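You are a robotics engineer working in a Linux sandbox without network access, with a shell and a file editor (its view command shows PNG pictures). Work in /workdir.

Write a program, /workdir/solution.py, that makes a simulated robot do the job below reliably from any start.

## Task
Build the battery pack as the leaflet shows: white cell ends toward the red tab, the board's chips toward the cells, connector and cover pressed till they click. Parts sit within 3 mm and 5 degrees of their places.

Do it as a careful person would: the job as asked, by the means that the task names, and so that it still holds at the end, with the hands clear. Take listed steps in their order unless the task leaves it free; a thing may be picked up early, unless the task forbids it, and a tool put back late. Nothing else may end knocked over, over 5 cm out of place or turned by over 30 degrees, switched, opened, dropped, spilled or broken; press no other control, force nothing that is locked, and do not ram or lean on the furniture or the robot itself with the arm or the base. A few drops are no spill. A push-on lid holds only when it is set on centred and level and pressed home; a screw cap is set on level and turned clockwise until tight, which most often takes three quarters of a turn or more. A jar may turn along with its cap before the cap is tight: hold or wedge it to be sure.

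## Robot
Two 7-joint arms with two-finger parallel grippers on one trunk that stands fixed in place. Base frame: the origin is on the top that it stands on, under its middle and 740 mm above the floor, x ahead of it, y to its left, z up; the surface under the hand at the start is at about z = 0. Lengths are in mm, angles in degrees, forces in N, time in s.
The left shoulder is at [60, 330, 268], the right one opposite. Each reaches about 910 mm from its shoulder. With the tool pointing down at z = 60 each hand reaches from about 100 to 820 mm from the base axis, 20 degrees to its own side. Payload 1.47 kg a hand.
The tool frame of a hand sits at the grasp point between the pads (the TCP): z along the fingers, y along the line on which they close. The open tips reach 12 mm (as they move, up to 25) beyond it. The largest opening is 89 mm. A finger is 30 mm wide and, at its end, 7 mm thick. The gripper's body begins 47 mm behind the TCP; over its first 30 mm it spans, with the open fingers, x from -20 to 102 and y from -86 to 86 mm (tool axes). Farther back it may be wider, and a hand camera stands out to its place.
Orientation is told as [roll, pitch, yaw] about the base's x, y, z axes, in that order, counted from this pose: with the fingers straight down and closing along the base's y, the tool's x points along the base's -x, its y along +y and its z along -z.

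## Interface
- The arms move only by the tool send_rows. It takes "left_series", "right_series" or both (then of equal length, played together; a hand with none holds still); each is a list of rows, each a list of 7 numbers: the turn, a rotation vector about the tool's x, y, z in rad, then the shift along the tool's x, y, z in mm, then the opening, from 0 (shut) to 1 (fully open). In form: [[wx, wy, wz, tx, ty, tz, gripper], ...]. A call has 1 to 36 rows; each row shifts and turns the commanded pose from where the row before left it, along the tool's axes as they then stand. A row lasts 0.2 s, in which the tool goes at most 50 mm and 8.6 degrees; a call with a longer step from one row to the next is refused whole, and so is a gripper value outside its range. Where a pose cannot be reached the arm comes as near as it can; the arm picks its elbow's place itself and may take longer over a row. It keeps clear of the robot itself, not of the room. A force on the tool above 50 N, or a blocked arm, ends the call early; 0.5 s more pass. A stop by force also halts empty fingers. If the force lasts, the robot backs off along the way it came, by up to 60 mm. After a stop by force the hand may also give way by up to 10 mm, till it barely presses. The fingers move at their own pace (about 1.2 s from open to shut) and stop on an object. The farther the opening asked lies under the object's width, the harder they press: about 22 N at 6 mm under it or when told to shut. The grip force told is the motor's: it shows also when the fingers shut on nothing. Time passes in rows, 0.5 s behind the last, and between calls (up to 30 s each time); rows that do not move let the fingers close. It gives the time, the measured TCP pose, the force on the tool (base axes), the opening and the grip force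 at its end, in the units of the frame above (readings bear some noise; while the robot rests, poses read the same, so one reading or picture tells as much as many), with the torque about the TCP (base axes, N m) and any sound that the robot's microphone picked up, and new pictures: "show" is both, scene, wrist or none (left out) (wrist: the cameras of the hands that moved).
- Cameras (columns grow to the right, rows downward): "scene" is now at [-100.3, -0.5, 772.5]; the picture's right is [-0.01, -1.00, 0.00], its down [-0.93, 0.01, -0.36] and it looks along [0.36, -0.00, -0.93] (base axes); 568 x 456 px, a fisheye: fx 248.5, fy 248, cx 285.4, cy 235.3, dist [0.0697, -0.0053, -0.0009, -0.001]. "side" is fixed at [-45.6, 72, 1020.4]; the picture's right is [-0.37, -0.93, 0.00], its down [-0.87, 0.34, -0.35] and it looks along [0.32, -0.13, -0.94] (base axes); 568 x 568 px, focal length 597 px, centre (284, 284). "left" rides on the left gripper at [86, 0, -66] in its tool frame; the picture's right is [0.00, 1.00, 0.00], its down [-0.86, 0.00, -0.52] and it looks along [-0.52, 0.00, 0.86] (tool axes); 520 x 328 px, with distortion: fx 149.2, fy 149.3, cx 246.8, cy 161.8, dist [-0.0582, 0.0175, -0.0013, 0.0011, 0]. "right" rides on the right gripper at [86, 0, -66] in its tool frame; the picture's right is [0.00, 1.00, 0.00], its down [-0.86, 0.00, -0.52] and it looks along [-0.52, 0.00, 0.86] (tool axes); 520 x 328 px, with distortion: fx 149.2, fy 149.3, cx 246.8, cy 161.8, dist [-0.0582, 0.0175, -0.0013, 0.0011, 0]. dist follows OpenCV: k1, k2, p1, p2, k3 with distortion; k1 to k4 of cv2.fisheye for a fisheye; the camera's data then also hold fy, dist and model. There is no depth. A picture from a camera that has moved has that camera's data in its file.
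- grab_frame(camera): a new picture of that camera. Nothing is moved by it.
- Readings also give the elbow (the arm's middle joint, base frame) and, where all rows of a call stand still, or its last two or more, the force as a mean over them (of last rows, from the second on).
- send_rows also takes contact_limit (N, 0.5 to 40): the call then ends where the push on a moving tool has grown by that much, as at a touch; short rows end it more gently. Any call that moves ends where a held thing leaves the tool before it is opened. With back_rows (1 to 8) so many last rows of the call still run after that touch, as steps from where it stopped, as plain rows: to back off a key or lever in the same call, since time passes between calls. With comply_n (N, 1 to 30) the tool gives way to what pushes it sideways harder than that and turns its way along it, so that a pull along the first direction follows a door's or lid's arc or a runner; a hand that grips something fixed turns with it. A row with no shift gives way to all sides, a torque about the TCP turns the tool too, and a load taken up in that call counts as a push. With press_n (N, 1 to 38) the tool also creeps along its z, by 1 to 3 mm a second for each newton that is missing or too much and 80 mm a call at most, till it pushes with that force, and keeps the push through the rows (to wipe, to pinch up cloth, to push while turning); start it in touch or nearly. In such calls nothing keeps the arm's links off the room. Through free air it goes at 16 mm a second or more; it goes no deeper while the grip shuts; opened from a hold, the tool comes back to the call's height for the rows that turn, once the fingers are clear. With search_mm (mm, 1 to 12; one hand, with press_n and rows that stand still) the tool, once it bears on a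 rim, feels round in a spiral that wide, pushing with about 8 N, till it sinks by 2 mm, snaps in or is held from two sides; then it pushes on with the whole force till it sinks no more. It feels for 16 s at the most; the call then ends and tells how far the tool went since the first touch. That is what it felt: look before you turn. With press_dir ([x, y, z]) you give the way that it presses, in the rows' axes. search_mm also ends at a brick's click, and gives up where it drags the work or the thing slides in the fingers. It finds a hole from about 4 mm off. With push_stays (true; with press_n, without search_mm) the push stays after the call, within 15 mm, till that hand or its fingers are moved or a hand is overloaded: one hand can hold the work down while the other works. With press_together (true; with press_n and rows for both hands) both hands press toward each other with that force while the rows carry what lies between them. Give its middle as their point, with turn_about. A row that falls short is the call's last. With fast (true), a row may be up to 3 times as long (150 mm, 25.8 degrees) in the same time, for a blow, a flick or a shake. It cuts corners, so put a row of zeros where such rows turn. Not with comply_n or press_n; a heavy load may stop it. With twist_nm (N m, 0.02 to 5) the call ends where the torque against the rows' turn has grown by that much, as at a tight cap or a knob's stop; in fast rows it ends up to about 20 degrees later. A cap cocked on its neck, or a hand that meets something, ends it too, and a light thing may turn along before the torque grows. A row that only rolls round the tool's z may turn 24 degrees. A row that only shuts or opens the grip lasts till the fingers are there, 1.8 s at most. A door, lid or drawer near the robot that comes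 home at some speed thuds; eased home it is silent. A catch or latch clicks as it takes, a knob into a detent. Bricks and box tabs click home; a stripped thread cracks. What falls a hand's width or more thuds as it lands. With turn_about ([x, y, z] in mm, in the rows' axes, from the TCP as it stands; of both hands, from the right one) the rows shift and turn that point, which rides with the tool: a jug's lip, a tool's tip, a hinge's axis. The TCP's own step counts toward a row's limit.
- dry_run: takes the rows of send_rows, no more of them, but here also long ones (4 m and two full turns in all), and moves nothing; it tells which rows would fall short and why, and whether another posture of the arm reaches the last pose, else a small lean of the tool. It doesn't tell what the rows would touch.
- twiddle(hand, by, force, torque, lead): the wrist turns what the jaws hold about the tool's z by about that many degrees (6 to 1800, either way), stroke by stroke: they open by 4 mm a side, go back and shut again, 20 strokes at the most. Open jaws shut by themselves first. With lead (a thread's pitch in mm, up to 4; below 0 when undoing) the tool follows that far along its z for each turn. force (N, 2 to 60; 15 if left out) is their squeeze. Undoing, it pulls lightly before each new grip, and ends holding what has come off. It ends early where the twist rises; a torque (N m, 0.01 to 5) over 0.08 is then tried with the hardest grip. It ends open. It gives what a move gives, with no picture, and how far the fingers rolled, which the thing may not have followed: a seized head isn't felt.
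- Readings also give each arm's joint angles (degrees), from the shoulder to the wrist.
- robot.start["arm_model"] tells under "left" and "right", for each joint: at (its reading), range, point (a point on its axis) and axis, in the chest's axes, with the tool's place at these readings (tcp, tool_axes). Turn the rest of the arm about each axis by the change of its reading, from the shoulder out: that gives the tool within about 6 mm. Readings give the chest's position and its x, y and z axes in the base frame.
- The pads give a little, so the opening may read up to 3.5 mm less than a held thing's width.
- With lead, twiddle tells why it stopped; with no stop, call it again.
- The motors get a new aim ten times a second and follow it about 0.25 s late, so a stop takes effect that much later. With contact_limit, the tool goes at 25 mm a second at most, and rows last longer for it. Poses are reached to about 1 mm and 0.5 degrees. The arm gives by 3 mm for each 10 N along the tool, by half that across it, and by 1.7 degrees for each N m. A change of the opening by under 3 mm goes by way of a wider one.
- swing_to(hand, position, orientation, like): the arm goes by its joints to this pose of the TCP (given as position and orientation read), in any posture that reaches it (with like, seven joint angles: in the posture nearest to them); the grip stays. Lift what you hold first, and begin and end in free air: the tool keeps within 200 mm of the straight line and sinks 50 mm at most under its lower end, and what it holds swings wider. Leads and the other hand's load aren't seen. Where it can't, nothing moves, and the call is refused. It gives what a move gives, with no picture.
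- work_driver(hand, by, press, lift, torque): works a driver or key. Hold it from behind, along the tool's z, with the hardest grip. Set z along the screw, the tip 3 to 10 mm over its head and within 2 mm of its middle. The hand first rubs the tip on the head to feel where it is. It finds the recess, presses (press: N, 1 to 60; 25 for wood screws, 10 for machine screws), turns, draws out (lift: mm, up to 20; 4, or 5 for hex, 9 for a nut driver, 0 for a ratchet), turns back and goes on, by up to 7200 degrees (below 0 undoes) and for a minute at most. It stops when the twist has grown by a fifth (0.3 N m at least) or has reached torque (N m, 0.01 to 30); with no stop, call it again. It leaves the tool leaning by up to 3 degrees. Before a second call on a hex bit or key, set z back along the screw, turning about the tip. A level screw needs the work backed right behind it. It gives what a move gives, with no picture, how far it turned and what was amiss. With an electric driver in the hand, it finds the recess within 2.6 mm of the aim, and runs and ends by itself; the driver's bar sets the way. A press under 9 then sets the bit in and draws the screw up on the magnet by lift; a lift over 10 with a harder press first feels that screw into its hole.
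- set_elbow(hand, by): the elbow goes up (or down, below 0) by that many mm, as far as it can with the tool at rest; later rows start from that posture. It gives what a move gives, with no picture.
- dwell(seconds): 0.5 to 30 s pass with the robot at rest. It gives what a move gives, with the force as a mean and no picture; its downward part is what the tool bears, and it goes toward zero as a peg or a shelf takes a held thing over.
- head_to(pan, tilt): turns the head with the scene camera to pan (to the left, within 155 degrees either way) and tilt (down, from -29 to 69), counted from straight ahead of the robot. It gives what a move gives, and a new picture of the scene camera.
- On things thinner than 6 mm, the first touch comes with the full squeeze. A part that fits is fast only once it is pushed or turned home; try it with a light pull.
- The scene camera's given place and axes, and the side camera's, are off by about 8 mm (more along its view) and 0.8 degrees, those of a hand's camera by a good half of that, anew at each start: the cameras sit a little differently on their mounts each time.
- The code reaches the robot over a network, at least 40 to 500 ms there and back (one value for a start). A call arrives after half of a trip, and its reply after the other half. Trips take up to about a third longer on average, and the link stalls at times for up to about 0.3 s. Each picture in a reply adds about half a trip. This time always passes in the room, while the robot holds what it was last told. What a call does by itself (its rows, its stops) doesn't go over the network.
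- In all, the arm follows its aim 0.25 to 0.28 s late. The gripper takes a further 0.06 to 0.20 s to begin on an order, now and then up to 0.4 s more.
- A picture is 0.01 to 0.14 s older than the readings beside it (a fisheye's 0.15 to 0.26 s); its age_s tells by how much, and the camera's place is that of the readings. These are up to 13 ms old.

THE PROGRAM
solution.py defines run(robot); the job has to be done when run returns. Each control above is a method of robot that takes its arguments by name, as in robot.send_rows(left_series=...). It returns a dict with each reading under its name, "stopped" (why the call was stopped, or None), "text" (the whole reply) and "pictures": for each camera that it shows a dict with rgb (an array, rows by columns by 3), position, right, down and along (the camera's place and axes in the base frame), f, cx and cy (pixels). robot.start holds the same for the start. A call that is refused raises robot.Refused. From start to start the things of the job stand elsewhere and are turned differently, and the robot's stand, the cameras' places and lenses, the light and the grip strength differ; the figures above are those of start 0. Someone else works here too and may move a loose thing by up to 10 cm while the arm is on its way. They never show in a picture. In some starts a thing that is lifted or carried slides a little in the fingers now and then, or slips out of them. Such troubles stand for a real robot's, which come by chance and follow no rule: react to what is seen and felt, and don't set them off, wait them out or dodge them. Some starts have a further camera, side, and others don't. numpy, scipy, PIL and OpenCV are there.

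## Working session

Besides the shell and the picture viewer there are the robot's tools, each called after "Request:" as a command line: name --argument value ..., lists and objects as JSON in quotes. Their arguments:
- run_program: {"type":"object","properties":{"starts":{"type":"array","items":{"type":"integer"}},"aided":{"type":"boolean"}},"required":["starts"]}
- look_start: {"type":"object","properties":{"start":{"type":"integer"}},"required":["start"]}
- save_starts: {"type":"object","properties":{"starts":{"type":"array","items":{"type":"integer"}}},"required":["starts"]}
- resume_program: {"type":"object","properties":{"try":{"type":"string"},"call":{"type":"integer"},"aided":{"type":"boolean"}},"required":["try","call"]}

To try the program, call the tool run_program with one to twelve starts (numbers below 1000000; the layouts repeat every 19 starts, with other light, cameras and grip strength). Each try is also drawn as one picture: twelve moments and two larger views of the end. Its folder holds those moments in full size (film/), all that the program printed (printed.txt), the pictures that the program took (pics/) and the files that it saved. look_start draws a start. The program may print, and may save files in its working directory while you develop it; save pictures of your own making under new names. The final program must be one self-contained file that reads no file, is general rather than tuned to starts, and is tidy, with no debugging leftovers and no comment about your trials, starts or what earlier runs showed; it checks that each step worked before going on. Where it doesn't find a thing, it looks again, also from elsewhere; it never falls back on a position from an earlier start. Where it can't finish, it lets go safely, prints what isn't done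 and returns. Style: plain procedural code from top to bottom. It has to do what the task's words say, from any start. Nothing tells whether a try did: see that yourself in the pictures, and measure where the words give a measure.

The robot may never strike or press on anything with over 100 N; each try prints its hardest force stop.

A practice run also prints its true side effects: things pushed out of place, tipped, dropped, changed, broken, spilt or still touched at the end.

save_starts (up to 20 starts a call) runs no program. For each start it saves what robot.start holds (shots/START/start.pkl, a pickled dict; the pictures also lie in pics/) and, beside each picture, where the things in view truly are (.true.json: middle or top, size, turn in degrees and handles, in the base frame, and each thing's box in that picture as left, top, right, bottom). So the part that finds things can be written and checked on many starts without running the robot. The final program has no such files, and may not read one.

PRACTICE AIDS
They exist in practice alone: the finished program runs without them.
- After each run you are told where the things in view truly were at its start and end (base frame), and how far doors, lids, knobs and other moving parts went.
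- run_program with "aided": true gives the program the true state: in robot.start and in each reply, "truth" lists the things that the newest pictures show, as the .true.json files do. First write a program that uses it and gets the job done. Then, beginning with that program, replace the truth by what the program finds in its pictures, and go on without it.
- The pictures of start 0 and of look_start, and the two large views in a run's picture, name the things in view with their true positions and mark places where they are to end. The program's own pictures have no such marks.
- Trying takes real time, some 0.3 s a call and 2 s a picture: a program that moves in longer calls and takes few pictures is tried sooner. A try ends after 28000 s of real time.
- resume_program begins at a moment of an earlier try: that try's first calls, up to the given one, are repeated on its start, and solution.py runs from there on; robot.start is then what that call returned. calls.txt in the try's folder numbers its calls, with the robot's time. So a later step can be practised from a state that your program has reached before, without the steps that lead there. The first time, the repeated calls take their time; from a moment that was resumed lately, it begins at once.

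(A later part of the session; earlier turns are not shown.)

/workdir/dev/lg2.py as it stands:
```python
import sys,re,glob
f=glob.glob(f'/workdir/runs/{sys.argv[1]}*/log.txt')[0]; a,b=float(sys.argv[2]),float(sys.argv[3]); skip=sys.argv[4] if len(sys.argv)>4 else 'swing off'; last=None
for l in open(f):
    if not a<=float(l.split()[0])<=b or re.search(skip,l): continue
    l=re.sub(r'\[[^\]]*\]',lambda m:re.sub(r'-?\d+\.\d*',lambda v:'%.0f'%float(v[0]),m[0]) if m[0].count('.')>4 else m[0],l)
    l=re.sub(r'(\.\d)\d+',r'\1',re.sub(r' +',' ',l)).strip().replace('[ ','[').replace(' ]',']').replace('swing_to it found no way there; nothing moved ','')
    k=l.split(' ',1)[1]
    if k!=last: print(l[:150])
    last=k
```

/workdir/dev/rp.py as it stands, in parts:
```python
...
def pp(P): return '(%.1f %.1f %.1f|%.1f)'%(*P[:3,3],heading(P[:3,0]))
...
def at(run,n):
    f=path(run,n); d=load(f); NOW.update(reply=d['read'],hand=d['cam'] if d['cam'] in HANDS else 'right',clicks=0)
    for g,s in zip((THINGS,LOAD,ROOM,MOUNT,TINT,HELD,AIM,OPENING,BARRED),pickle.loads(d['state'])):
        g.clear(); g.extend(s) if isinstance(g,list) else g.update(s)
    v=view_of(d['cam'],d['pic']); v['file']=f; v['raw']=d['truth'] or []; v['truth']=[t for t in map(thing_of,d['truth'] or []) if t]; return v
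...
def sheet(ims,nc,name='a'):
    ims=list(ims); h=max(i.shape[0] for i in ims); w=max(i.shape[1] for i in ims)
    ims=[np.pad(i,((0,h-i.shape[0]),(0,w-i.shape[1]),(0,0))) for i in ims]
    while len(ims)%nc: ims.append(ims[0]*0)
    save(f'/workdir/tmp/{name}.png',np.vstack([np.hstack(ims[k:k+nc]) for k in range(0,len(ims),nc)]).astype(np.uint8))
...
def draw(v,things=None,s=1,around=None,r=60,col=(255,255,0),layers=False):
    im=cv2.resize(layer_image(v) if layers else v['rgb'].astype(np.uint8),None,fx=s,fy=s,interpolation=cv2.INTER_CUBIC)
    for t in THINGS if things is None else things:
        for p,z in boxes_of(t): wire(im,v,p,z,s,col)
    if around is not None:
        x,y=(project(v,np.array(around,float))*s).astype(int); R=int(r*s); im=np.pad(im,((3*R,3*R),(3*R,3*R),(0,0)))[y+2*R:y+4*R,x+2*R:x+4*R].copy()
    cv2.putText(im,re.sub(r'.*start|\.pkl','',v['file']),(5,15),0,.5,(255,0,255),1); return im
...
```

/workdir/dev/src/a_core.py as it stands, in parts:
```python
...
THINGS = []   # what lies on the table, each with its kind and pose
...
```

```bash
cd /workdir/dev; cat src/d_plan.py
```

```text
# ---------------------------------------------------------------- planning

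def approach(hand, pose, opening, skip=(), load=None):
    """The cost of coming down on a tool pose and the posture above it; None if it cannot be done."""
    spheres = hand_spheres(opening)
    points, radii = apply(pose, spheres[:, :3]), spheres[:, 3]
    if min(room_gap(points, radii).min(), body_gap(points, radii).min(), table_gap(points, radii, skip).min() + 1) < 0:
        return None
    postures = postures_for(hand, pose)
    postures = postures[in_range(postures)]
    postures = postures[np.argsort(strain(hand, postures))]
    for batch in (postures[:3], postures[3:40]):
        if not len(batch):
            break
        gaps = gaps_of(hand, batch, opening, load, skip=skip)
        costs = strain(hand, batch) + np.maximum((15, 35, 0.8) - gaps, 0) @ (0.4, 0.25, 5)
        costs[np.any(gaps < (0, 0, -1), 1)] = np.inf
        for i in np.argsort(costs)[:3]:
            if costs[i] == np.inf or (len(batch) == 3 and gaps[i, 1] < 10):
                break
            above = nearest_posture(hand, at_height(pose, max(HOVER, pose[2, 3])), batch[i])
            if above is not None and np.abs(above - batch[i]).max() < 25:
                if np.all(gaps_of(hand, above, opening)[0, :2] > 0):
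                    return costs[i], above
    return None


def grip_of(kind, across, height, opening, lean=0, along=0, roll=0):
    """A grip from above: the tool's pose in the thing's frame, and that pose as it counts at the seat.

    A leaning hand grips higher, so that its fingers' corners stay clear; a cell may be turned upright afterwards.
    """
    spare, slant = 5 if kind in ('cell', 'connector') else 0, math.radians(abs(lean))
    start = turn('z', across) @ shift(x=along)
    end = shift(z=height + max(15 * math.sin(slant) - spare, 0) / math.cos(slant)) @ DOWN
    pose = start @ turn('x', roll) @ turn('y', lean) @ end
    return {'pose': pose, 'seated': start @ end if kind == 'cell' else pose, 'opening': opening,
            'cost': abs(lean) / (8 if spare else 3) + abs(along) / 12 + abs(roll) / 5}


def fitting_grips(kind, leans=(0,)):
    """The grips with which a part can go to its seat."""
    across, height, opening = GRIP[kind][:3]
    return [grip_of(kind, across + flip, height, opening, lean) for lean in leans for flip in (0, 180)]


def pinches(kind, across, along, lean=30, spare=14):
    """Grips with the corners of the leaning fingers, down at the level on which a part lies.

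    Each tells the turn about the part's length that sets it upright with its top away from the hand.
    """
    gap = SIZE[kind][0 if across else 1] if spare else 0
    corner = shift(along) @ turn('y', lean) @ DOWN @ shift(math.copysign(15, lean), 0, -tip_reach(gap))
    return [{'pose': shift(z=-SIZE[kind][2] / 2 - 0.5) @ turn('z', angle) @ corner @ turn('z', flip), 'upright': angle,
             'opening': gap + spare, 'shut': gap - 8, 'cost': flip / 90}
            for angle in (across, across - 180) for flip in (0, 180)]


def low_way(kind, pose, grips, heights, later):
    """The lowest way to bring the fingers to a stray part such that they stay clear after a later shift and closing."""
    for height in heights:
        thing = {'kind': kind, 'pose': at_height(pose, height + SIZE[kind][2] / 2)}
        for way in pick_ways([thing], grips):
            spheres, tool_pose = hand_spheres(max(way['grip']['shut'], 0)), thing['pose'] @ way['grip']['pose']
            ahead = pose[:3, 0] * np.sign((pose - tool_pose)[:3, 3] @ pose[:3, 0])
            if table_gap(apply(tool_pose, spheres[:, :3]) + later * ahead, spheres[:, 3]).min() > -0.9:
                return {**way, 'ahead': ahead}
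    return None


def fetching_grips(kind):
    """The grips with which a part can be put elsewhere on the table."""
    if kind not in GRIP:
        return pinches(kind, 90, 0) * (kind != 'flat board') + pinches(kind, 0, 0)
    grips = fitting_grips(kind, (0, 15, -15, 30, -30))
    if kind in ('connector', 'plate'):
        grips += [grip_of(kind, across, 23, 52, lean) for across in (90, -90) for lean in (0, 15, -15, 30, -30)]
    if kind == 'cell':
        grips += [grip_of(kind, flip, 21.5, 28, lean, along, roll) for flip in (0, 180) for along in (0, 24, -24)
                  for lean in (0, 20, -20, 40, -40, 55, -55) for roll in (0, 10, -10)]
    return grips


def pick_ways(things, grips):
    """The ways to pick one of these things up, the best first."""
    ways = []
    for thing, hand, grip in itertools.product(things, HANDS, grips):
        found = approach(hand, thing['pose'] @ grip['pose'], grip['opening'], [thing])
        if found:
            cost = found[0] + grip['cost'] + (hand != NOW['hand'])
            ways.append({'thing': thing, 'hand': hand, 'grip': grip, 'above': found[1], 'cost': cost})
    return sorted(ways, key=lambda way: way['cost'])


def seat_way(hand, grip, seat, shell):
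    """The best way to bring a part to its seat: the cost, the posture above it, the tool in the shell's frame."""
    kind, middle, yaws = seat
    ways = []
    for yaw in yaws:
        local = level(*middle, yaw) @ grip
        found = approach(hand, shell @ local, GRIP[kind][3], THINGS)
        if found:
            ways.append((*found, local))
    return min(ways, key=lambda way: way[0], default=None)


def direct_way(things, seat, leans=(0,)):
    """The best way for one hand to take one of these things straight to the seat."""
    best = {'cost': math.inf, 'seat cost': math.inf}
    for way in pick_ways(things, fitting_grips(seat[0], leans)):
        if way['cost'] >= best['cost']:
            break
        found = seat_way(way['hand'], way['grip']['seated'], seat, of_kind('shell')[0]['pose'])
        if found and way['cost'] + found[0] < best['cost']:
            best = {**way, 'cost': way['cost'] + found[0], 'seat cost': found[0]}
    return best


def shell_is_handy(pose):
    """Whether both hands reach the outermost seats of a shell at this pose with ease."""
    for seat, hand in itertools.product((SEATS[0], SEATS[3], SEATS[-2]), HANDS):
        found = seat_way(hand, fitting_grips(seat[0])[0]['pose'], seat, pose)
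        if not found or found[0] > 6:
            return False
    return True


def free_spots(thing, margin):
    """Poses on the open table at which a thing has room, the nearest first."""
    size, pose = np.array(SIZE[thing['kind']]), thing['pose']
    rim = np.array([(x, y, 0) for x in np.linspace(-0.5, 0.5, int(size[0] / 20) + 3) * size[0]
                    for y in np.linspace(-0.5, 0.5, 3) * size[1]])
    if thing['kind'] == 'shell':
        rim = np.vstack([rim, [(134, y, 0) for y in (-15, 15)], [(x, 47, 0) for x in (40, 60, 80)]])
    places = table_grid(range(180, 500, 20), range(-400, 401, 20), size[2] / 2).reshape(-1, 3)
    spots = []
    for yaw in range(-90, 91, 15 if thing['kind'] == 'shell' else 45):
        axes = turn('z', heading(pose[:3, 0]) + yaw)
        points = places[:, None] + apply(axes, rim)
        gaps = np.minimum(room_gap(points, 50), body_gap(points, 70))
        for other in THINGS:
            if other is not thing:
                for box in boxes_of(other):
                    gaps = np.minimum(gaps, box_gap(points, *box))
        spots += [(np.linalg.norm(place - pose[:3, 3]) + abs(yaw), shift(*place) @ axes)
                  for place in places[gaps.min(1) > margin]]
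    return [spot for _, spot in sorted(spots, key=lambda pair: pair[0])]


def nearest_way(hand, choices, like):
    """Of some tool poses in free air, each with a cost of its own, the posture that is easiest to take."""
    ways = []
    for cost, pose in choices:
        found = approach(hand, pose, OPENING[hand], load=HELD.get(hand))
        if found and found[0] < 12:
            ways.append((cost + found[0] + np.abs(found[1] - like).max() / 50, found[1]))
    return min(ways, key=lambda way: way[0], default=(0, None))[1]


def lookout(hand, point, distance):
    """A posture from which the hand's camera sees a point of the table from about this far, or None."""
    choices = []
    for yaw, lean in itertools.product(range(0, 360, 45), (0, 20)):
        pose = level(*point, 0, yaw) @ turn('y', lean) @ DOWN
        pose = pose @ shift(*-(MOUNT[hand][:3, 3] + distance * np.array([-0.34, 0, 0.94])))
        sight = np.linspace(apply(pose, MOUNT[hand][:3, 3]), (*point, 10), 12)
        if pose[2, 3] > 60 and body_gap(sight, 15).min() > 0:
            choices.append((lean / 20, pose))
    return nearest_way(hand, choices, posture_of(hand))


def meeting(giver, held, kind):
    """Where the hands can meet to pass a part on: the giver's posture, the taker's just short of it, and its grip."""
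    taker, ways = OTHER[giver], []
    for x, yaw, flip, roll in itertools.product((300, 360), (0, 20, -20), (0, 180), (45, -45, 60, -60)):
        part = level(x, 0, 170, yaw + flip) @ turn('x', roll)
        giving = part @ inverse(held)
        if SIDE[giver] * part[1, 2] > 0 or SIDE[giver] * giving[1, 2] > 0:
            continue
        given = approach(giver, giving, OPENING[giver])
        for grip in fitting_grips(kind) if given else ():
            taking = approach(taker, part @ grip['pose'] @ shift(z=-70), grip['opening'])
            near = nearest_posture(taker, part @ grip['pose'], taking[1]) if taking else None
            if near is not None and np.abs(near - taking[1]).max() < 35:
                gap = min(gaps_of(taker, near, grip['opening'], other=given[1]).min(), gaps_of(giver, given[1], 0).min())
                ways += [(given[0] + taking[0] + max(30 - gap, 0), (given[1], taking[1]), grip['pose'])] * int(gap > 8)
    if not ways:
        raise Setback('the hands find no place to meet')
    return min(ways, key=lambda way: way[0])[1:]
```

```bash
cd /workdir/dev; cat src/e_job.py
```

```text
# ---------------------------------------------------------------- looking

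def look(hand):
    return view_of(hand, send(hand, np.zeros((1, 6)), show='wrist')['pictures'][hand])


def survey():
    """Look over the table with the head's camera, and measure the table."""
    ROOM.update(back=-400, front=1000, right=-1000, left=1000)
    view = view_of('scene', call('head_to', pan=0, tilt=69)['pictures']['scene'])
    measure_table(view)
    return view


def look_down_on(point):
    """A view of a point of the table from well above, by whichever hand can; None if neither can."""
    first = NOW['hand'] if HELD else 'left' if point[1] > 0 else 'right'
    for hand in [first] if HELD else [first, OTHER[first]]:
        posture = lookout(hand, point, 280)
        if posture is not None:
            with contextlib.suppress(Setback):
                use(hand)
                travel(hand, posture)
                return look(hand)
    return None


def missing(kind, exact=True):
    """How many things of a kind are not accounted for, or not placed exactly."""
    count = sum(part_of(thing) == kind and not (exact and thing['rough']) for thing in THINGS)
    count += sum(part_of(thing) == kind for thing, _ in HELD.values())
    count += sum(part[0] == kind for load in LOAD.values() for part in load)
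    return max(sum(seat[0] == kind for seat in SEATS), 1) - count


def places_to_look(last):
    """Points that cover the table between them, first those about the pose at which a thing was last known."""
    points = [(400, -80), (380, -350), (150, -440), (120, -130), (120, 130), (150, 440), (400, 350), (400, 80)]
    if last is None:
        return points
    near = last[:2, 3]
    points.sort(key=lambda point: math.dist(point, near))
    return [near + offset for offset in ((0, 0), (-80, 0), (0, 100), (0, -100))] + points


def search(kinds):
    """Look from place to place till nothing of these kinds is missing."""
    for point in places_to_look(LOST[kinds[0]]['pose'] if len(kinds) == 1 and kinds[0] in LOST else None):
        wanted = [kind for kind in kinds if missing(kind) > 0]
        view = look_down_on(point) if wanted else None
        for kind in wanted if view else ():
            notice(view, kind, point, 250)


def the(kind):
    if not of_kind(kind):
        search([kind])
    if not of_kind(kind):
        raise Failure(f'the {kind} is not to be found')
    return of_kind(kind)[0]


def lose_sight(thing):
    """Give up the place of a thing that is not there."""
    forget(thing)
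    LOST[part_of(thing)] = thing
    raise Setback(f'the {part_of(thing)} is not where it was last seen')


def look_closely(hand, thing):
    """Place a thing exactly, and what lies next to it. A fixture also has to fit the view that was kept of it."""
    view, kind, place = look(hand), thing['kind'], thing['pose'][:3, 3]
    for other in THINGS:
        if other is not thing and min(box_gap(place, *box) for box in boxes_of(other)) < 80:
            track([view], other, (4, 1))
    if kind in FIXTURES:
        found = track([*thing.get('views', ()), view], thing)
        found = track([view], thing, firmness=15) or found
    else:
        found = any(other is thing for other in notice(view, kind, place[:2], 130))
    if not found:
        lose_sight(thing)
    return view


def look_at_whole(hand, thing, like):
    """Go to where the camera sees all of the shell or cover, in a posture like the given one, and place it exactly."""
    stand = at_height(thing['pose'], HOVER)
    choices = [(0, stand @ turn('z', yaw) @ DOWN @ shift(-45)) for yaw in (90, -90)]
    choices += [(3, stand @ turn('z', yaw) @ DOWN @ shift(25, y)) for yaw in (0, 180) for y in (85, -85)]
    posture = nearest_way(hand, choices, like)
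    thing['views'] = []
    if posture is not None:
        travel(hand, posture)
        thing['views'] = [look_closely(hand, thing)]


def calibrate(hand):
    """Find how the camera sits on the hand, from pictures of the shell from all sides."""
    make_room()
    use(hand)
    shell, postures = the('shell'), []
    outward = ((330, 0) - shell['pose'][:2, 3]) / 5
    for yaw, x, z, lean, roll in ((90, 45, 78, 0, 0), (45, 0, 130, 20, 0), (0, -30, 78, 0, 0), (315, 0, 90, 0, 20),
                                  (270, 0, 78, 0, 0), (225, 0, 130, 20, 0), (180, -30, 78, 0, 0), (135, 0, 90, 0, -20)):
        pose = shell['pose'] @ turn('z', yaw) @ shift(x, 0, z - 6) @ turn('y', lean) @ turn('x', roll) @ DOWN
        choices = [(2 * step, shift(*step * outward, 40 * step) @ pose) for step in range(4)]
        posture = nearest_way(hand, choices, PARKED)
        postures += [] if posture is None else [posture]
    views = []
    for posture in sorted(postures, key=lambda posture: -posture[6] * np.sign(posture_of(hand)[6])):
        with contextlib.suppress(Setback):
            travel(hand, posture)
            views.append(look(hand))
    if len(views) < 4:
        raise Setback(f'the {hand} camera got too few pictures of the shell')
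    trial = dict(shell)
    shares, hold = fit(views, trial, (18, 12, 6, 3, 1, 1), calibrate=True)
    if min(shares) < 0.55 or hold < 50:
        lose_sight(shell)
    shell.update(pose=trial['pose'], rough=False)
    MOUNT[hand] = inverse(views[0]['carrier']) @ views[0]['pose']
    return views


# ---------------------------------------------------------------- handling

def lower(hand, pose, limit):
    """Go down gently till the pose is reached or something pushes back. Tells how far from it the tool stopped."""
    move(hand, pose, step=3, contact_limit=limit)
    return apart(tool(hand), pose)


def press(hand, force):
    """Press down with a steady force. Tells the TCP's height then."""
    send(hand, np.zeros((5, 6)), press_n=force)
    AIM[hand] = at_height(AIM[hand], tool(hand)[2, 3] - 0.45 * force)
    return tool(hand)[2, 3]


def grip_and_lift(hand, thing, pose, shut=0):
    """Shut the fingers on a thing that has this pose in the tool frame, and lift it."""
    opening = OPENING[hand]
    set_opening(hand, shut)
    LOAD['holder'] = [slot for slot in LOAD['holder'] if slot is not thing.get('slot')]
    if not max(breadth(thing, pose) - 6, 0.7) < width(hand) < breadth(thing, pose) + 4:
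        set_opening(hand, opening)
        lose_sight(thing)
    forget(thing)
    HELD[hand] = thing, pose
    rise(hand, HOVER)
    check_held(hand)


def reach_over(way):
    use(way['hand'])
    set_opening(way['hand'], way['grip']['opening'])
    if way['thing']['kind'] == 'cover':
        look_at_whole(way['hand'], way['thing'], way['above'])
    travel(way['hand'], way['above'])


def reach_down(way):
    pose = way['thing']['pose'] @ way['grip']['pose']
    line_up(way['hand'], shift(z=21) @ pose)
    if lower(way['hand'], pose, 6) > 3:
        BARRED.append((way['hand'], way['above']))
        raise Setback(f'the fingers did not get down to the {part_of(way["thing"])}')


def pick(way, held_as):
    """Look at a thing from close by, grip it and lift it."""
    hand, thing, grip, before = way['hand'], way['thing'], way['grip'], way['thing']['pose']
    reach_over(way)
    if 'slot' in thing:
        look_closely(hand, the('holder'))
        thing.update(in_slot(thing['slot']))
    else:
        look_closely(hand, thing)
    if apart(before, thing['pose']) > 12 or np.linalg.norm(turn_between(before, thing['pose'])) > 15:
        raise Setback(f'the {part_of(thing)} lies otherwise than it seemed')
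    if approach(hand, thing['pose'] @ grip['pose'], grip['opening'], [thing]) is None:
        raise Setback(f'there is no room for the fingers at the {part_of(thing)}')
    reach_down(way)
    grip_and_lift(hand, thing, inverse(grip[held_as]), grip.get('shut', 0))


def check_cell(hand):
    """See at which finger the white end of a held cell is."""
    view, (thing, pose) = look(hand), HELD[hand]
    check_held(hand)
    near = apply(tool(hand) @ pose, [0, 0, 0])
    near += 9 * (view['pose'][:3, 3] - near) / math.dist(view['pose'][:3, 3], near)
    along = np.outer(np.arange(24, 30), (tool(hand) @ pose)[:3, 0])
    if sample(view, layer(view, 'green'), near + along).sum() > sample(view, layer(view, 'green'), near - along).sum():
        HELD[hand] = thing, pose @ turn('z', 180)


def let_go(hand, opening):
    thing, pose = HELD.pop(hand)
    LOST[part_of(thing)] = {'kind': thing['kind'], 'pose': tool(hand) @ pose, 'upright': thing.get('upright')}
    set_opening(hand, opening)
    return LOST[part_of(thing)]


def spot_way(hand, thing, grip, opening, margin, suits=lambda spot: True):
    """A way to put a thing on a free spot that suits: the posture above it and the tool's pose there, or None."""
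    for spot in free_spots(thing, margin)[:400]:
        found = approach(hand, spot @ grip, opening, [thing])
        if found and found[0] < 12 and suits(spot):
            return found[1], spot @ grip
    return None


def set_down(hand, spot, opening):
    """Carry the held thing to a spot and leave it there."""
    travel(hand, spot[0])
    move(hand, shift(z=18) @ spot[1])
    lower(hand, shift(z=-2) @ spot[1], 4)
    check_held(hand)
    thing = let_go(hand, opening)
    pose = level(*thing['pose'][:2, 3], SIZE[thing['kind']][2] / 2, heading(thing['pose'][:3, 0]))
    if not thing['kind'].startswith('stray'):
        THINGS.append({**thing, 'pose': pose, 'rough': False})
    rise(hand, HOVER)


def put_aside(way, margin, suits=lambda spot: True):
    """Take a thing to a free spot of the table that suits. Tells whether there is one."""
    hand, grip = way['hand'], way['grip']
    spot = spot_way(hand, way['thing'], grip['pose'], grip['opening'], margin, suits)
    if spot:
        pick(way, 'pose')
        set_down(hand, spot, grip['opening'])
    return bool(spot)


def put_away(hand):
    """Lay down whatever the hand holds."""
    thing, pose = HELD[hand]
    thing['pose'], opening = tool(hand) @ pose, min(width(hand) + 12, 88)
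    for margin in (30, 8):
        spot = spot_way(hand, thing, inverse(pose), opening, margin)
        if spot:
            return set_down(hand, spot, opening)
    raise Setback(f'there is no room to lay the {thing["kind"]} down')


def make_room():
    """Move the shell out onto the open table if the hands cannot work well where it lies. Tells whether it moved."""
    if shell_is_handy(the('shell')['pose']):
        return False
    search(LOOSE)
    return any(put_aside(way, 12, shell_is_handy) for way in pick_ways([the('shell')], fetching_grips('shell'))[:3])


# ---------------------------------------------------------------- getting a fallen part back

def hand_over(giver, upright):
    """Pass a part that was picked up lying flat to the other hand, which takes it by its top edge."""
    taker, (thing, held) = OTHER[giver], HELD[giver]
    kind, held = part_of(thing), held @ turn('x', upright)
    postures, grip = meeting(giver, held, kind)
    use(giver)
    set_opening(taker, GRIP[kind][2])
    for hand, posture in zip((giver, taker), postures):
        travel(hand, posture)
    pose = tool(giver) @ held @ grip
    for back in (30, 20):
        AIM[taker] = tool(taker)
        move(taker, pose @ shift(z=-back))
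    AIM[taker], free = tool(taker), taker
    if lower(taker, pose, 5) < 3:
        set_opening(taker, 0)
        del HELD[giver]
        HELD[taker], free = ({'kind': kind}, inverse(grip)), giver
        set_opening(giver, width(giver) + 12)
    move(free, AIM[free] @ shift(z=-60), step=8)
    use(OTHER[free])
    check_held(OTHER[free])
    if free == taker:
        put_away(giver)
        raise Setback(f'the other hand did not get to the {kind}')


def pick_flat(thing):
    """Pinch a part that lies flat so that it can be handed over; failing that, put it where there is room."""
    across, along = PINCH[part_of(thing)]
    grips = [grip for grip in pinches(thing['kind'], across, along)
             if not across or thing['upright'] in (None, grip['upright'])]
    for way in pick_ways([thing], grips)[:1]:
        pick(way, 'pose')
        return hand_over(way['hand'], thing['upright'] or way['grip']['upright'])
    if not any(put_aside(way, 45) for way in pick_ways([thing], fetching_grips(thing['kind']))[:2]):
        lose_sight(thing)


def look_from(pose, yaws):
    """A close view of a small part, from whichever of these sides a hand can take it; None if there is none."""
    choices = [(0, at_height(pose, HOVER) @ turn('z', yaw) @ DOWN @ shift(-30)) for yaw in yaws]
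    for hand in (NOW['hand'], OTHER[NOW['hand']]):
        posture = nearest_way(hand, choices, posture_of(hand))
        if posture is not None:
            use(hand)
            set_opening(hand, max(OPENING[hand], 40))
            travel(hand, posture)
            return look(hand)
    return None


def top_side(view, thing):
    """The turn about its length that sets a flat part upright, by its chips or contacts; None if either will do."""
    if thing['kind'] == 'flat board':
        marks = [marks_on(view, thing['pose'] @ shift(0, y, 1), 90) for y in (3, -3)]
        if marks[1] > max(marks[0], 0.15):
            thing['pose'] = thing['pose'] @ turn('z', 180)
        return -90 if max(marks) > 0.15 else 90
    if thing['kind'] == 'flat connector':
        views = {side: look_from(thing['pose'], [-side]) for side in (90, -90)}
        marks = {side: marks_on(view, thing['pose'] @ shift(y=-side / 11), 28) if view else 0.05
                 for side, view in views.items()}
        return max(marks, key=marks.get)
    return None


def inspect(kind, pose):
    """Look along a stray part on the table to see whether it stands or lies, and where. Tells whether it is there."""
    view = look_from(pose, (0, 180)) or look_from(pose, (45, 135, 225, 315))
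    found = [(fit([view], thing, (2, 1))[0][0], thing) for stance in (('flat ' + kind, kind) if view else ())
             for thing, fitted in sightings(view, stance, pose[:2, 3], 30) if fitted]
    share, thing = max(found, key=lambda pair: pair[0], default=(0, None))
    if share > 0.7:
        thing['pose'] = pointing_like(thing['pose'], pose)
        thing['upright'] = top_side(view, thing)
        THINGS.append(thing)
    return share > 0.7


def pointing_like(pose, other):
    return pose if pose[:3, 0] @ other[:3, 0] > 0 else pose @ turn('z', 180)


def lift_off(kind, pose):
    """Try to take a stray part off what it lies on and put it on the open table. Tells whether that was done.

    A board that leaves the fingers no room is pushed along, so that its end sticks out.
    """
    stray, board = 'stray ' + kind, kind == 'board'
    way = low_way(stray, pose, pinches(stray, *PINCH[kind], spare=18), (0, 4) if board else (0, 4, 10.5, 12.5, 19), 0)
    push = low_way(stray, pose, pinches(stray, 0, 64, -15, 0), (0.8, 4.8, 11), 42) if board and not way else None
    with contextlib.suppress(Setback):
        if way or push:
            reach_over(way or push)
            reach_down(way or push)
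        if push:
            move(push['hand'], shift(*42 * push['ahead']) @ AIM[push['hand']], step=4, contact_limit=5)
        if way:
            grip_and_lift(way['hand'], way['thing'], inverse(way['grip']['pose']), way['grip']['shut'])
    for hand in HANDS:
        rise(hand, HOVER)
    if not HELD:
        return False
    put_away(way['hand'])
    return True


def strays(kind, point, last):
    """Look at a place for a part that got away. Tells where it may lie, the likeliest pose first."""
    view, stray = look_down_on(point), 'stray ' + kind
    if view is None:
        return []
    found = matches(view, stray, point, 250, screens(stray))
    found += [match for holder in of_kind('holder') if kind == 'plate' for match in plates_on(view, holder)]
    found.sort(key=lambda match: min(apart(match[1], last), 150) / 600 - match[0])
    return [pointing_like(laid_down(view, 'flat ' + kind, pose), last) for score, pose, _ in found
            if score > 0.55]


def in_slot(slot):
    return {'kind': slot[0], 'pose': the('holder')['pose'] @ level(*slot[1], slot[2]), 'slot': slot}


def retrieve(kind):
    """Get back a small part that is missing: from its slot, from what it fell on, or by finding it on the table."""
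    last, homes = LOST[kind]['pose'], [in_slot(LOST[kind]['slot'])] if 'slot' in LOST[kind] else []
    near = any(math.dist(home['pose'][:2, 3], last[:2, 3]) < 20 for home in homes)
    for count, aside, at_home in ((2, 0, near), (2, 4, near), (12, 0, False), (4, -4, True), (12, 7, False)):
        for way in pick_ways(homes * at_home, fitting_grips(kind))[:1]:
            with contextlib.suppress(Setback):
                pick(way, 'seated')
                return put_away(way['hand']) if kind == 'plate' else None
            rise(way['hand'], HOVER)
        for point in places_to_look(last)[:count]:
            for pose in strays(kind, point, last)[:2]:
                rests = any(box_gap(pose[:3, 3], *boxes_of(thing)[0]) < 8 for thing in THINGS if thing['kind'] in FIXTURES)
                if (not rests and inspect(kind, pose)) or lift_off(kind, pose @ shift(y=aside)):
                    return None
        for home, side in itertools.product(homes * at_home, (13, -13) if kind == 'plate' else ()):
            if lift_off(kind, home['pose'] @ shift(y=side)):
                return None
    raise Failure(f'the {kind} that got away cannot be had back')


# ---------------------------------------------------------------- building

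def fetch(seat):
    """Get a part for a seat into a hand that can put it in; an awkward one is first put where that is easy."""
    kind = seat[0]
    if kind != 'cover' and not the('shell').get('views'):
        look_at_whole(NOW['hand'], the('shell'), posture_of(NOW['hand']))
    if not LOAD['shell'] and make_room():
        return
    if kind in PINCH and kind in LOST and missing(kind, exact=False) > 0:
        return retrieve(kind)
    if missing(kind, exact=False) > 0:
        search([kind])
    for thing in of_kind('flat ' + kind):
        return pick_flat(thing)
    things = of_kind(kind) + [in_slot(slot) for slot in LOAD['holder'] if slot[0] == kind]
    if not things:
        raise Setback(f'no {kind} is to be found')
    way = direct_way(things, seat)
    if way['cost'] > 6 and kind in LEANS:
        way = direct_way(things, seat, LEANS[kind])
    if way['cost'] > 10:
        for other in pick_ways([thing for thing in things if 'slot' not in thing], fetching_grips(kind))[:1]:
            if other['cost'] < way['cost'] - 4 and put_aside(
                    other, 40, lambda spot: direct_way([{'kind': kind, 'pose': spot}], seat)['cost'] < 6):
                return
    if way['seat cost'] > 6 and make_room():
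        return
    if way['cost'] == math.inf:
        BARRED.clear()
        lose_sight(the('holder') if 'slot' in things[0] else things[0])
    pick(way, 'seated')
    if kind == 'cell':
        check_cell(way['hand'])


def lay_cell(hand, seat, pose):
    """Let a cell down between its plates as far as the fingers go, let it drop home and see that it lies right."""
    line_up(hand, shift(z=24) @ pose)
    if lower(hand, shift(z=12.3) @ pose, 6) > 4:
        raise Setback('something is in the way of the cell')
    check_held(hand)
    cell = let_go(hand, GRIP['cell'][3])
    rise(hand, HOVER)
    home = cell['pose'] = the('shell')['pose'] @ shift(*seat[1])
    if not track([look(hand)], cell, (4, 1)) or apart(cell['pose'], home) > 3.5:
        raise Setback('the cell did not drop into its bay')


def slot_in(hand, kind, pose, clicks):
    """Push the held part down into its seat, a little to the sides if it rides on a rim."""
    for x, y in NUDGES:
        line_up(hand, shift(z=20 if kind == 'cover' else 14) @ pose @ shift(x, y))
        lower(hand, shift(z=-6) @ pose @ shift(x, y), 8)
        short = press(hand, 18 if kind == 'cover' else 6) - pose[2, 3]
        check_held(hand)
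        if NOW['clicks'] > clicks or (kind != 'cover' and abs(short) < (3 if kind == 'connector' else 5)):
            return
        if short < 0:
            break
    raise Setback(f'the {kind} does not go into its seat')


def press_home(hand, seat, clicks):
    """Press on a part with shut fingers. Tells how far its top stands above where it should be, and if it holds."""
    kind, middle, _ = seat
    top = (the('shell')['pose'] @ shift(*middle))[2, 3] + SIZE[kind][2] / 2
    pose = at_height(AIM[hand], top + np.abs(AIM[hand][2, :3]) @ (15, 0, tip_reach(0)))
    move(hand, shift(z=13) @ pose)
    set_opening(hand, 0)
    lower(hand, shift(z=-5) @ pose, 4)
    for force in (6, 14, 24, 34) if kind in ('connector', 'cover') else (5, 14):
        excess = press(hand, force) - pose[2, 3]
        home = NOW['clicks'] > clicks if kind in ('connector', 'cover') else excess < 1.5
        if home or not -2.5 < excess < 5:
            break
    move(hand, shift(z=13) @ pose, step=5)
    return excess, home


def insert(hand, seat):
    """Look at the shell, put the held part into its seat and make sure that it is home."""
    kind, held, shell, clicks = seat[0], HELD[hand][1], the('shell'), NOW['clicks']
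    way = seat_way(hand, inverse(held), seat, shell['pose'])
    if way is None:
        put_away(hand)
        raise Setback(f'the {hand} hand cannot put the {kind} in')
    if not shell.get('views'):
        look_at_whole(hand, shell, way[1])
    travel(hand, way[1])
    look_closely(hand, shell)
    pose = shell['pose'] @ way[2]
    shell['views'] = []
    move(hand, at_height(pose, HOVER))
    check_held(hand)
    if kind == 'cell':
        return lay_cell(hand, seat, pose)
    slot_in(hand, kind, pose, clicks)
    released = AIM[hand]
    thing = let_go(hand, GRIP[kind][3])
    excess, home = press_home(hand, seat, clicks)
    if excess < -2.5:
        raise Setback(f'the {kind} is not in its seat')
    if not home:
        set_opening(hand, GRIP[kind][3] + 3)
        lower(hand, released, 6)
        grip_and_lift(hand, thing, held)
        raise Setback(f'the {kind} did not go home')
    rise(hand, HOVER)


def fill(seat):
    """Fill one seat."""
    for _ in range(8):
        hand = next(iter(HELD), None)
        if hand is None:
            fetch(seat)
        elif HELD[hand][0]['kind'] == seat[0]:
            insert(hand, seat)
            LOAD['shell'].append((*seat[:2], seat[2][0]))
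            return
        else:
            put_away(hand)
    raise Setback(f'no {seat[0]} came to hand')


def persist(step, *arguments):
    """Do a step, and again after each setback; a part that keeps failing is laid down and taken anew."""
    for attempt in range(20):
        try:
            for hand in HANDS if attempt else ():
                rise(hand, HOVER)
                check_held(hand)
            if attempt % 4 == 3 and HELD:
                put_away(next(iter(HELD)))
            return step(*arguments)
        except Setback as setback:
            reason = setback
    raise Failure(str(reason))


def park_both():
    for hand in HANDS:
        park(hand)


def prepare():
    """Find out how the room and the things stand, and how the cameras sit."""
    survey()
    for hand in HANDS:
        view_of(hand, NOW['robot'].start['pictures'][hand])
    persist(park_both)
    view = survey()
    for kind in FIXTURES:
        notice(view, kind, (0, 0), 1000)
    LOST['shell'] = the('shell')
    search(['shell'])
    track([view for hand in HANDS for view in persist(calibrate, hand)], the('leaflet'), (32, 16, 8, 4, 1), least=0)
    for thing in THINGS:
        thing['rough'] = thing['kind'] not in ('shell', 'leaflet')
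    search(LOOSE)


def run(robot):
    NOW.update(robot=robot, reply=robot.start, hand='right', clicks=0)
    LOAD.update(holder=list(SLOTS), shell=[])
    for hand in HANDS:
        AIM[hand], OPENING[hand] = tool(hand), 88.5
    try:
        prepare()
        for seat in SEATS:
            persist(fill, seat)
    except Failure as failure:
        print(f'Stopped: {failure}. Not built in:', ', '.join(seat[0] for seat in SEATS[len(LOAD['shell']):]))
    for hand in HANDS:
        with contextlib.suppress(Setback):
            rise(hand, HOVER)
            if hand in HELD:
                put_away(hand)
            park(hand)
```

```bash
cd /workdir/dev; cat lg3.py; cat rp.py; cat z_dev.py; cat t6.py; ls /workdir/runs/029_start110
```

```text
import sys,subprocess
print(subprocess.run(['python3','/workdir/dev/lg2.py',sys.argv[1],sys.argv[2] if len(sys.argv)>2 else '0',sys.argv[3] if len(sys.argv)>3 else '99999','fit #|press |lower|heard|swing off|reach_down|strays #\d+ *$|press_home.*True'],capture_output=True,text=True).stdout[:int(sys.argv[4]) if len(sys.argv)>4 else 5000])
"""replay helpers: restore the program's state at a logged picture"""
import sys,glob,re,time,os,pickle; sys.path.insert(0,'/workdir/dev')
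from cam import load,save
from layouts import truth as truth0
D='/workdir/dev/'
exec(compile(''.join(open(f).read() for f in sorted(glob.glob(D+'src/*.py'))),'sol','exec'),globals())
np.set_printoptions(linewidth=200,precision=1,suppress=True)
KIND={'battery shell':'shell','battery cell':'cell','battery cover':'cover','connector block':'connector','contact plate':'plate','protection board':'board','slotted plate holder':'holder','ribbed cell holder':'rack'}
def thing_of(o):
    k=KIND.get(o['name'])
    if not k: return None
    P=level(*o['centre'],o['yaw'])
    if k=='shell': P=P@shift(-8.5,-11.2,0)
    if k=='plate' and o['size'][0]<o['size'][1]: P=P@turn('z',90)
    if k in('holder','rack'): P=at_height(P,2)
    return {'kind':k,'pose':P}
def pp(P): return '(%.1f %.1f %.1f|%.1f)'%(*P[:3,3],heading(P[:3,0]))
def path(run,n): return glob.glob(f'/workdir/runs/{run}*/{n:03d}_*.pkl')[0]
def at(run,n):
    f=path(run,n); d=load(f); NOW.update(reply=d['read'],hand=d['cam'] if d['cam'] in HANDS else 'right',clicks=0)
    for g,s in zip((THINGS,LOAD,ROOM,MOUNT,TINT,HELD,AIM,OPENING,BARRED),pickle.loads(d['state'])):
        g.clear(); g.extend(s) if isinstance(g,list) else g.update(s)
    v=view_of(d['cam'],d['pic']); v['file']=f; v['raw']=d['truth'] or []; v['truth']=[t for t in map(thing_of,d['truth'] or []) if t]; return v
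def layout(s): return [t for t in map(thing_of,truth0(s%19)) if t]
COL={'table':(90,130,200),'green':(0,220,0),'red':(255,0,0),'navy':(0,0,255),'pale':(255,255,200),'dark':(0,0,0)}
def layer_image(v): return np.clip(sum(v['layers'][k][...,None]*np.array(c) for k,c in COL.items()),0,255).astype(np.uint8)
def sheet(ims,nc,name='a'):
    ims=list(ims); h=max(i.shape[0] for i in ims); w=max(i.shape[1] for i in ims)
    ims=[np.pad(i,((0,h-i.shape[0]),(0,w-i.shape[1]),(0,0))) for i in ims]
    while len(ims)%nc: ims.append(ims[0]*0)
    save(f'/workdir/tmp/{name}.png',np.vstack([np.hstack(ims[k:k+nc]) for k in range(0,len(ims),nc)]).astype(np.uint8))
def wire(im,v,pose,size,s,col):
    C=box_corners(pose,size)
    for a,b in itertools.combinations(range(8),2):
        if bin(a^b).count('1')==1:
            L=np.linspace(C[a],C[b],12)
            if apply(inverse(v['pose']),L)[:,2].min()>5: cv2.polylines(im,[((project(v,L)+.5)*s*8-4).astype(np.int32)],False,col,1,cv2.LINE_AA,3)
def draw(v,things=None,s=1,around=None,r=60,col=(255,255,0),layers=False):
    im=cv2.resize(layer_image(v) if layers else v['rgb'].astype(np.uint8),None,fx=s,fy=s,interpolation=cv2.INTER_CUBIC)
    for t in THINGS if things is None else things:
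        for p,z in boxes_of(t): wire(im,v,p,z,s,col)
    if around is not None:
        x,y=(project(v,np.array(around,float))*s).astype(int); R=int(r*s); im=np.pad(im,((3*R,3*R),(3*R,3*R),(0,0)))[y+2*R:y+4*R,x+2*R:x+4*R].copy()
    cv2.putText(im,re.sub(r'.*start|\.pkl','',v['file']),(5,15),0,.5,(255,0,255),1); return im
STARTS=tuple(int(re.search(r"\d+",os.path.basename(f))[0]) for f in sorted(glob.glob("/workdir/tmp/mount*.pkl")))
def files(s,tag='*',run='012'): return sorted(glob.glob(f'/workdir/runs/{run}_start{s}/[0-9][0-9][0-9]_{tag}.pkl'))
def old_world(s):
    THINGS.clear(); MOUNT.clear(); TINT.clear(); HELD.clear(); LOAD.update(holder=list(SLOTS),shell=[]); OPENING.update(left=88,right=88)
    ROOM.update(right=-560,left=560,back=-50,front=700); MOUNT.update(load(f'/workdir/tmp/mount{s}.pkl')[0])
def old(f):
    d=load(f); NOW['reply']=d['read']; HELD.clear()
    for h,(k,P) in d['held'].items(): HELD[h]=({'kind':k},P)
    v=view_of(d['cam'],d['pic']); v['truth']=[t for t in map(thing_of,d['truth']) if t]; v['file']=f; return v
def leaflet_of(s):
    o=[o for T in [truth0(s%19)]+[load(f)['truth'] for f in files(s)[:8]] for o in T if o['name']=='leaflet'][0]; return level(*o['centre'][:2],0,wrap(o['yaw']+90+90)%180-90)@shift(-96,0,0)
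def marks(im,v,t,s,reach=1):
    P,N=edge_marks(v,t,reach,screens(t['kind'])); W=apply(t['pose'],P); e=np.sum(apply(inverse(v['pose']),W)*N,1)
    for p,x in zip(project(v,W),e): cv2.circle(im,tuple(((p+.5)*s).astype(int)),1,(255,0,255) if np.isnan(x) else (255,255,0) if abs(x)<.8 else (255,0,0),-1)
    return im


# ---------------------------------------------------------------- development only
import pickle, time
np.set_printoptions(linewidth=200, precision=1, suppress=True)
LOG = open('log.txt', 'w')
def log(*a):
    print('%6.1f' % NOW['reply']['t'], *a, file=LOG, flush=True)
COUNT=[0]
_view_of=view_of
def view_of(camera,picture):
    COUNT[0]+=1; r=NOW['reply']
    pickle.dump({'pic':picture,'truth':r.get('truth'),'read':{k:v for k,v in r.items() if k not in('pictures','text','truth')},'cam':camera,'held':{h:(v[0]['kind'],v[1]) for h,v in HELD.items()},
      'state':pickle.dumps(([{k:v for k,v in t.items() if k not in('views','origin')} for t in THINGS],LOAD,ROOM,MOUNT,TINT,{h:({k:v for k,v in t.items() if k not in('views','origin')},p) for h,(t,p) in HELD.items()},AIM,OPENING,BARRED))},open('%03d_%s.pkl'%(COUNT[0],camera),'wb'))
    return _view_of(camera,picture)
_call=call
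def call(control,**a):
    try: r=_call(control,**a)
    except NOW['robot'].Refused as e:
        log('REFUSED',control,str(e)[:150],np.array(a.get('like',0)),posture_of(a.get('hand','left'))); raise
    if control=='swing_to':
        d=np.abs(posture_of(a['hand'])-a['like']).max()
        if d>3 or r['stopped']: log('  swing off',d,np.array(a['like']),posture_of(a['hand']),r['stopped'])
    elif r['stopped'] and 'contact_limit' not in a: log('  STOP',r['stopped'])
    if r.get('heard'): log('  heard',r['heard'])
    return r
_move=move
def move(hand,pose,**k):
    q=posture_of(hand); d=apart(AIM[hand],pose); ok=_move(hand,pose,**k); e=apart(tool(hand),pose)
    if (e>3 and not NOW['reply']['stopped'] and 'press_n' not in k) or np.abs(posture_of(hand)-q).max()>8+d/3: log('  move err %.1f d %.0f'%(e,d),q,posture_of(hand))
    return ok
_travel=travel
def travel(hand,goal):
    try: _travel(hand,goal)
    except Setback:
        log('  no travel',hand,posture_of(hand),goal,gaps_of(hand,[posture_of(hand),goal],OPENING[hand],HELD.get(hand),posture_of(OTHER[hand])).ravel()); raise
class Setback(Exception):
    def __init__(s,m): super().__init__(m); log('SETBACK',m,'#%d'%COUNT[0])
def pp(P): return '(%.1f %.1f %.1f|%.1f)'%(*P[:3,3],heading(P[:3,0]))
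_fit=fit
def fit(views,thing,reaches,calibrate=False):
    b=thing['pose']; r=_fit(views,thing,reaches,calibrate)
    log('    fit #%d'%COUNT[0],thing['kind'],pp(thing['pose']),'d',pp(inverse(b)@thing['pose']),(np.array(r[0])*100).astype(int),'%.0f'%r[1]); return r
def wrap_log(name,show):
    f=globals()[name]
    def g(*a,**k):
        r=f(*a,**k); log(name,show(r,*a,**k)); return r
    globals()[name]=g
def pre_log(name,show):
    f=globals()[name]
    def g(*a,**k):
        log(name,show(*a,**k)); return f(*a,**k)
    globals()[name]=g
wrap_log('press',lambda r,h,f:'%g N -> z %.1f F %s'%(f,r,NOW['reply'][h+'_wrist_force']))
wrap_log('press_home',lambda r,h,s,c:'%s %.1f %s'%(s[0],*r))
wrap_log('lower',lambda r,h,p,l:'z %.1f of %.1f %s'%(tool(h)[2,3],p[2,3],bool(NOW['reply']['stopped'])))
wrap_log('search',lambda r,k:str({x:missing(x) for x in k if missing(x)})+' '+' '.join(t['kind'][:2]+'(%.0f,%.0f)'%tuple(t['pose'][:2,3]) for t in THINGS if t['kind'] in k))
wrap_log('measure_table',lambda r,v:str({k:int(x) for k,x in ROOM.items()}))
pre_log('pick',lambda w,u:'%s %s cost %.1f grip %.1f %s %s'%(w['thing']['kind'],w['hand'],w['cost'],w['grip']['cost'],pp(w['thing']['pose']),w['above']))
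pre_log('set_down',lambda h,s,o:pp(s[1]))
wrap_log('fill',lambda r,s:'DONE %d %s'%(len(LOAD['shell']),s[0]))

wrap_log('inspect',lambda r,k,p:'%s %s -> %s'%(k,pp(p),[(t['kind'],pp(t['pose']),t.get('upright')) for t in THINGS[-1:] if r]))
wrap_log('lift_off',lambda r,k,p:'%s %s %s'%(k,pp(p),r))
wrap_log('strays',lambda r,k,p,l:'#%d '%COUNT[0]+' '.join(pp(p) for p in r))
wrap_log('marks_on',lambda r,v,p,l:'%.3f'%r)
wrap_log('meeting',lambda r,g,h,k:'%s %s %s'%(g,*r[0]))
pre_log('reach_down',lambda w:'%s %s'%(w['thing']['kind'],pp(w['thing']['pose'])))
pre_log('retrieve',lambda k:k+' '+pp(LOST[k]['pose']))
from rp import *
ims=[]
for n in map(int,sys.argv[2:]):
    d=load(path(sys.argv[1],n)); im=cv2.resize(d['pic']['rgb'][20:230,110:390],None,fx=1.8,fy=1.8,interpolation=cv2.INTER_CUBIC); cv2.putText(im,f'{n}',(5,15),0,.5,(255,0,255),1); ims.append(im)
sheet(ims,3)
001_scene.pkl
002_right.pkl
003_left.pkl
004_scene.pkl
005_right.pkl
006_right.pkl
007_right.pkl
008_right.pkl
009_right.pkl
010_right.pkl
011_right.pkl
012_right.pkl
013_right.pkl
014_right.pkl
015_right.pkl
016_right.pkl
017_right.pkl
018_right.pkl
019_right.pkl
020_right.pkl
021_right.pkl
022_right.pkl
023_left.pkl
024_left.pkl
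025_left.pkl
026_left.pkl
027_left.pkl
028_left.pkl
029_left.pkl
030_left.pkl
031_right.pkl
032_right.pkl
033_right.pkl
034_right.pkl
035_left.pkl
036_left.pkl
037_left.pkl
038_left.pkl
039_left.pkl
040_left.pkl
041_left.pkl
042_left.pkl
043_left.pkl
044_left.pkl
045_left.pkl
046_left.pkl
047_left.pkl
048_right.pkl
049_right.pkl
050_right.pkl
051_right.pkl
052_right.pkl
053_right.pkl
054_right.pkl
055_right.pkl
056_right.pkl
057_right.pkl
058_right.pkl
059_right.pkl
060_right.pkl
061_right.pkl
062_right.pkl
063_right.pkl
064_right.pkl
065_right.pkl
066_right.pkl
067_right.pkl
068_right.pkl
069_left.pkl
070_left.pkl
071_left.pkl
072_left.pkl
073_left.pkl
074_right.pkl
075_right.pkl
076_right.pkl
077_right.pkl
078_right.pkl
079_left.pkl
080_left.pkl
081_left.pkl
082_left.pkl
083_left.pkl
084_left.pkl
085_left.pkl
086_left.pkl
087_left.pkl
088_left.pkl
089_left.pkl
090_left.pkl
091_left.pkl
092_left.pkl
093_left.pkl
094_left.pkl
095_left.pkl
096_left.pkl
097_left.pkl
098_left.pkl
099_left.pkl
100_left.pkl
101_left.pkl
102_left.pkl
103_left.pkl
104_left.pkl
105_left.pkl
106_left.pkl
107_left.pkl
108_left.pkl
109_left.pkl
110_left.pkl
111_left.pkl
112_left.pkl
113_left.pkl
114_left.pkl
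115_left.pkl
116_left.pkl
117_left.pkl
calls.txt
film
film.png
log.txt
pics
printed.txt
solution.py
```

```bash
cd /workdir/dev; export OMP_NUM_THREADS=1; python3 lg2.py 029_start110 530 620 "press |lower|heard" | cut -c1-200 | head -60
```

```text
537.6 fit #76 cover (199.3 -22.1 9.5|91.8) d (-0.5 0.4 0.0|-0.1) [100] 8
537.6 fit #76 shell (300.6 22.8 6.0|-86.8) d (0.9 -0.0 0.0|0.1) [94 78] 46
537.6 fit #76 shell (300.9 22.8 6.0|-86.4) d (-0.0 0.3 0.0|0.4) [89] 30
547.0 fit #77 cell (312.8 -50.5 12.0|-89.3) d (-0.1 -1.4 0.0|-2.9) [70] 21
547.0 fill DONE 10 cell
548.7 swing off 7.3 [61 2 0 142 -0 36 57] [53 2 7 142 -1 36 58] None
549.7 fit #78 cover (199.9 -22.4 9.5|92.0) d (-0.3 -0.6 0.0|0.2) [99] 42
549.7 fit #78 shell (300.9 23.1 6.0|-86.5) d (-0.3 -0.1 0.0|-0.1) [80] 18
549.7 fit #78 shell (300.9 23.1 6.0|-86.5) d (-0.0 0.0 0.0|0.0) [80] 19
549.7 pick cell left cost 11.1 grip 7.0 (157.7 373.8 9.0|49.9) [15 -20 -58 159 -8 72 20]
560.5 SETBACK the cell is not where it was last seen #79
565.4 fit #80 cell (157.6 373.9 9.0|50.4) d (-0.1 0.4 0.0|2.4) [100] 24
565.4 fit #80 cell (131.6 342.7 9.0|-129.8) d (1.7 5.1 0.0|14.2) [58] 0
565.4 search {} ce(158,374)
565.4 pick cell left cost 10.1 grip 7.0 (157.6 373.9 9.0|50.4) [14 -20 -58 159 -8 72 20]
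572.8 SETBACK the cell is not where it was last seen #81
577.7 fit #82 cell (157.7 373.8 9.0|50.3) d (-0.3 0.2 0.0|2.3) [100] 24
577.7 fit #82 cell (133.6 344.8 9.0|-129.5) d (-0.2 2.0 0.0|2.5) [58] 0
577.7 search {} ce(158,374)
577.7 pick cell left cost 10.1 grip 7.0 (157.7 373.8 9.0|50.3) [14 -20 -58 159 -8 72 20]
585.1 SETBACK the cell is not where it was last seen #83
590.0 fit #84 cell (157.3 373.7 9.0|50.2) d (-0.6 0.5 0.0|2.2) [100] 24
590.0 fit #84 cell (133.3 344.9 9.0|-129.7) d (-0.2 1.6 0.0|2.3) [61] 0
590.0 search {} ce(157,374)
590.0 pick cell left cost 10.0 grip 7.0 (157.3 373.7 9.0|50.2) [14 -20 -58 159 -8 72 20]
597.4 SETBACK the cell is not where it was last seen #85
602.3 fit #86 cell (157.3 373.7 9.0|50.2) d (-0.5 0.5 0.0|2.2) [100] 24
602.3 fit #86 cell (132.3 343.5 9.0|-129.6) d (0.7 4.7 0.0|14.4) [61] 0
602.3 search {} ce(157,374)
602.3 pick cell left cost 10.0 grip 7.0 (157.3 373.7 9.0|50.2) [14 -20 -58 159 -8 72 20]
609.3 SETBACK the cell is not where it was last seen #87
614.1 fit #88 cell (157.5 373.7 9.0|50.4) d (-0.3 0.4 0.0|2.4) [100] 24
614.1 fit #88 cell (133.5 344.5 9.0|-129.2) d (-0.1 1.9 0.0|2.8) [61] 0
614.1 search {} ce(157,374)
614.1 pick cell left cost 10.0 grip 7.0 (157.5 373.7 9.0|50.4) [14 -20 -58 159 -8 72 20]
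```

```bash
cd /workdir/dev; export OMP_NUM_THREADS=1; cat > ex20.py <<'E'
from rp import *
ims=[]
for n in (79,80,81,82):
    v=at('029_start110',n); ims.append(draw(v,s=1.4)); print(n,[(t['kind'],pp(t['pose']),t.get('rough')) for t in THINGS],[(t['kind'],pp(t['pose'])) for t in v['truth'] if t['kind']=='cell' and t['pose'][2,3]<11])
sheet(ims,2)
E
python3 ex20.py
```

```text
79 [('leaflet', '(534.9 -2.1 0.0|0.0)', False), ('cover', '(199.9 -22.4 9.5|92.0)', False), ('holder', '(336.1 -307.5 2.0|-110.9)', False), ('rack', '(369.0 252.2 2.0|90.0)', False), ('shell', '(300.9 23.1 6.0|-86.5)', False), ('connector', '(167.4 -204.7 8.0|72.6)', False), ('cell', '(157.7 373.8 9.0|49.9)', False)] [('cell', '(158.0 373.0 9.0|50.0)')]
80 [('leaflet', '(534.9 -2.1 0.0|0.0)', False), ('cover', '(199.9 -22.4 9.5|92.0)', False), ('holder', '(336.1 -307.5 2.0|-110.9)', False), ('rack', '(369.0 252.2 2.0|90.0)', False), ('shell', '(300.9 23.1 6.0|-86.5)', False), ('connector', '(167.4 -204.7 8.0|72.6)', False)] [('cell', '(158.0 373.0 9.0|50.0)')]
81 [('leaflet', '(534.9 -2.1 0.0|0.0)', False), ('cover', '(199.9 -22.4 9.5|92.0)', False), ('holder', '(336.1 -307.5 2.0|-110.9)', False), ('rack', '(369.0 252.2 2.0|90.0)', False), ('shell', '(300.9 23.1 6.0|-86.5)', False), ('connector', '(167.4 -204.7 8.0|72.6)', False), ('cell', '(157.6 373.9 9.0|50.4)', False)] [('cell', '(158.0 373.0 9.0|50.0)')]
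82 [('leaflet', '(534.9 -2.1 0.0|0.0)', False), ('cover', '(199.9 -22.4 9.5|92.0)', False), ('holder', '(336.1 -307.5 2.0|-110.9)', False), ('rack', '(369.0 252.2 2.0|90.0)', False), ('shell', '(300.9 23.1 6.0|-86.5)', False), ('connector', '(167.4 -204.7 8.0|72.6)', False)] [('cell', '(158.0 373.0 9.0|50.0)')]
```

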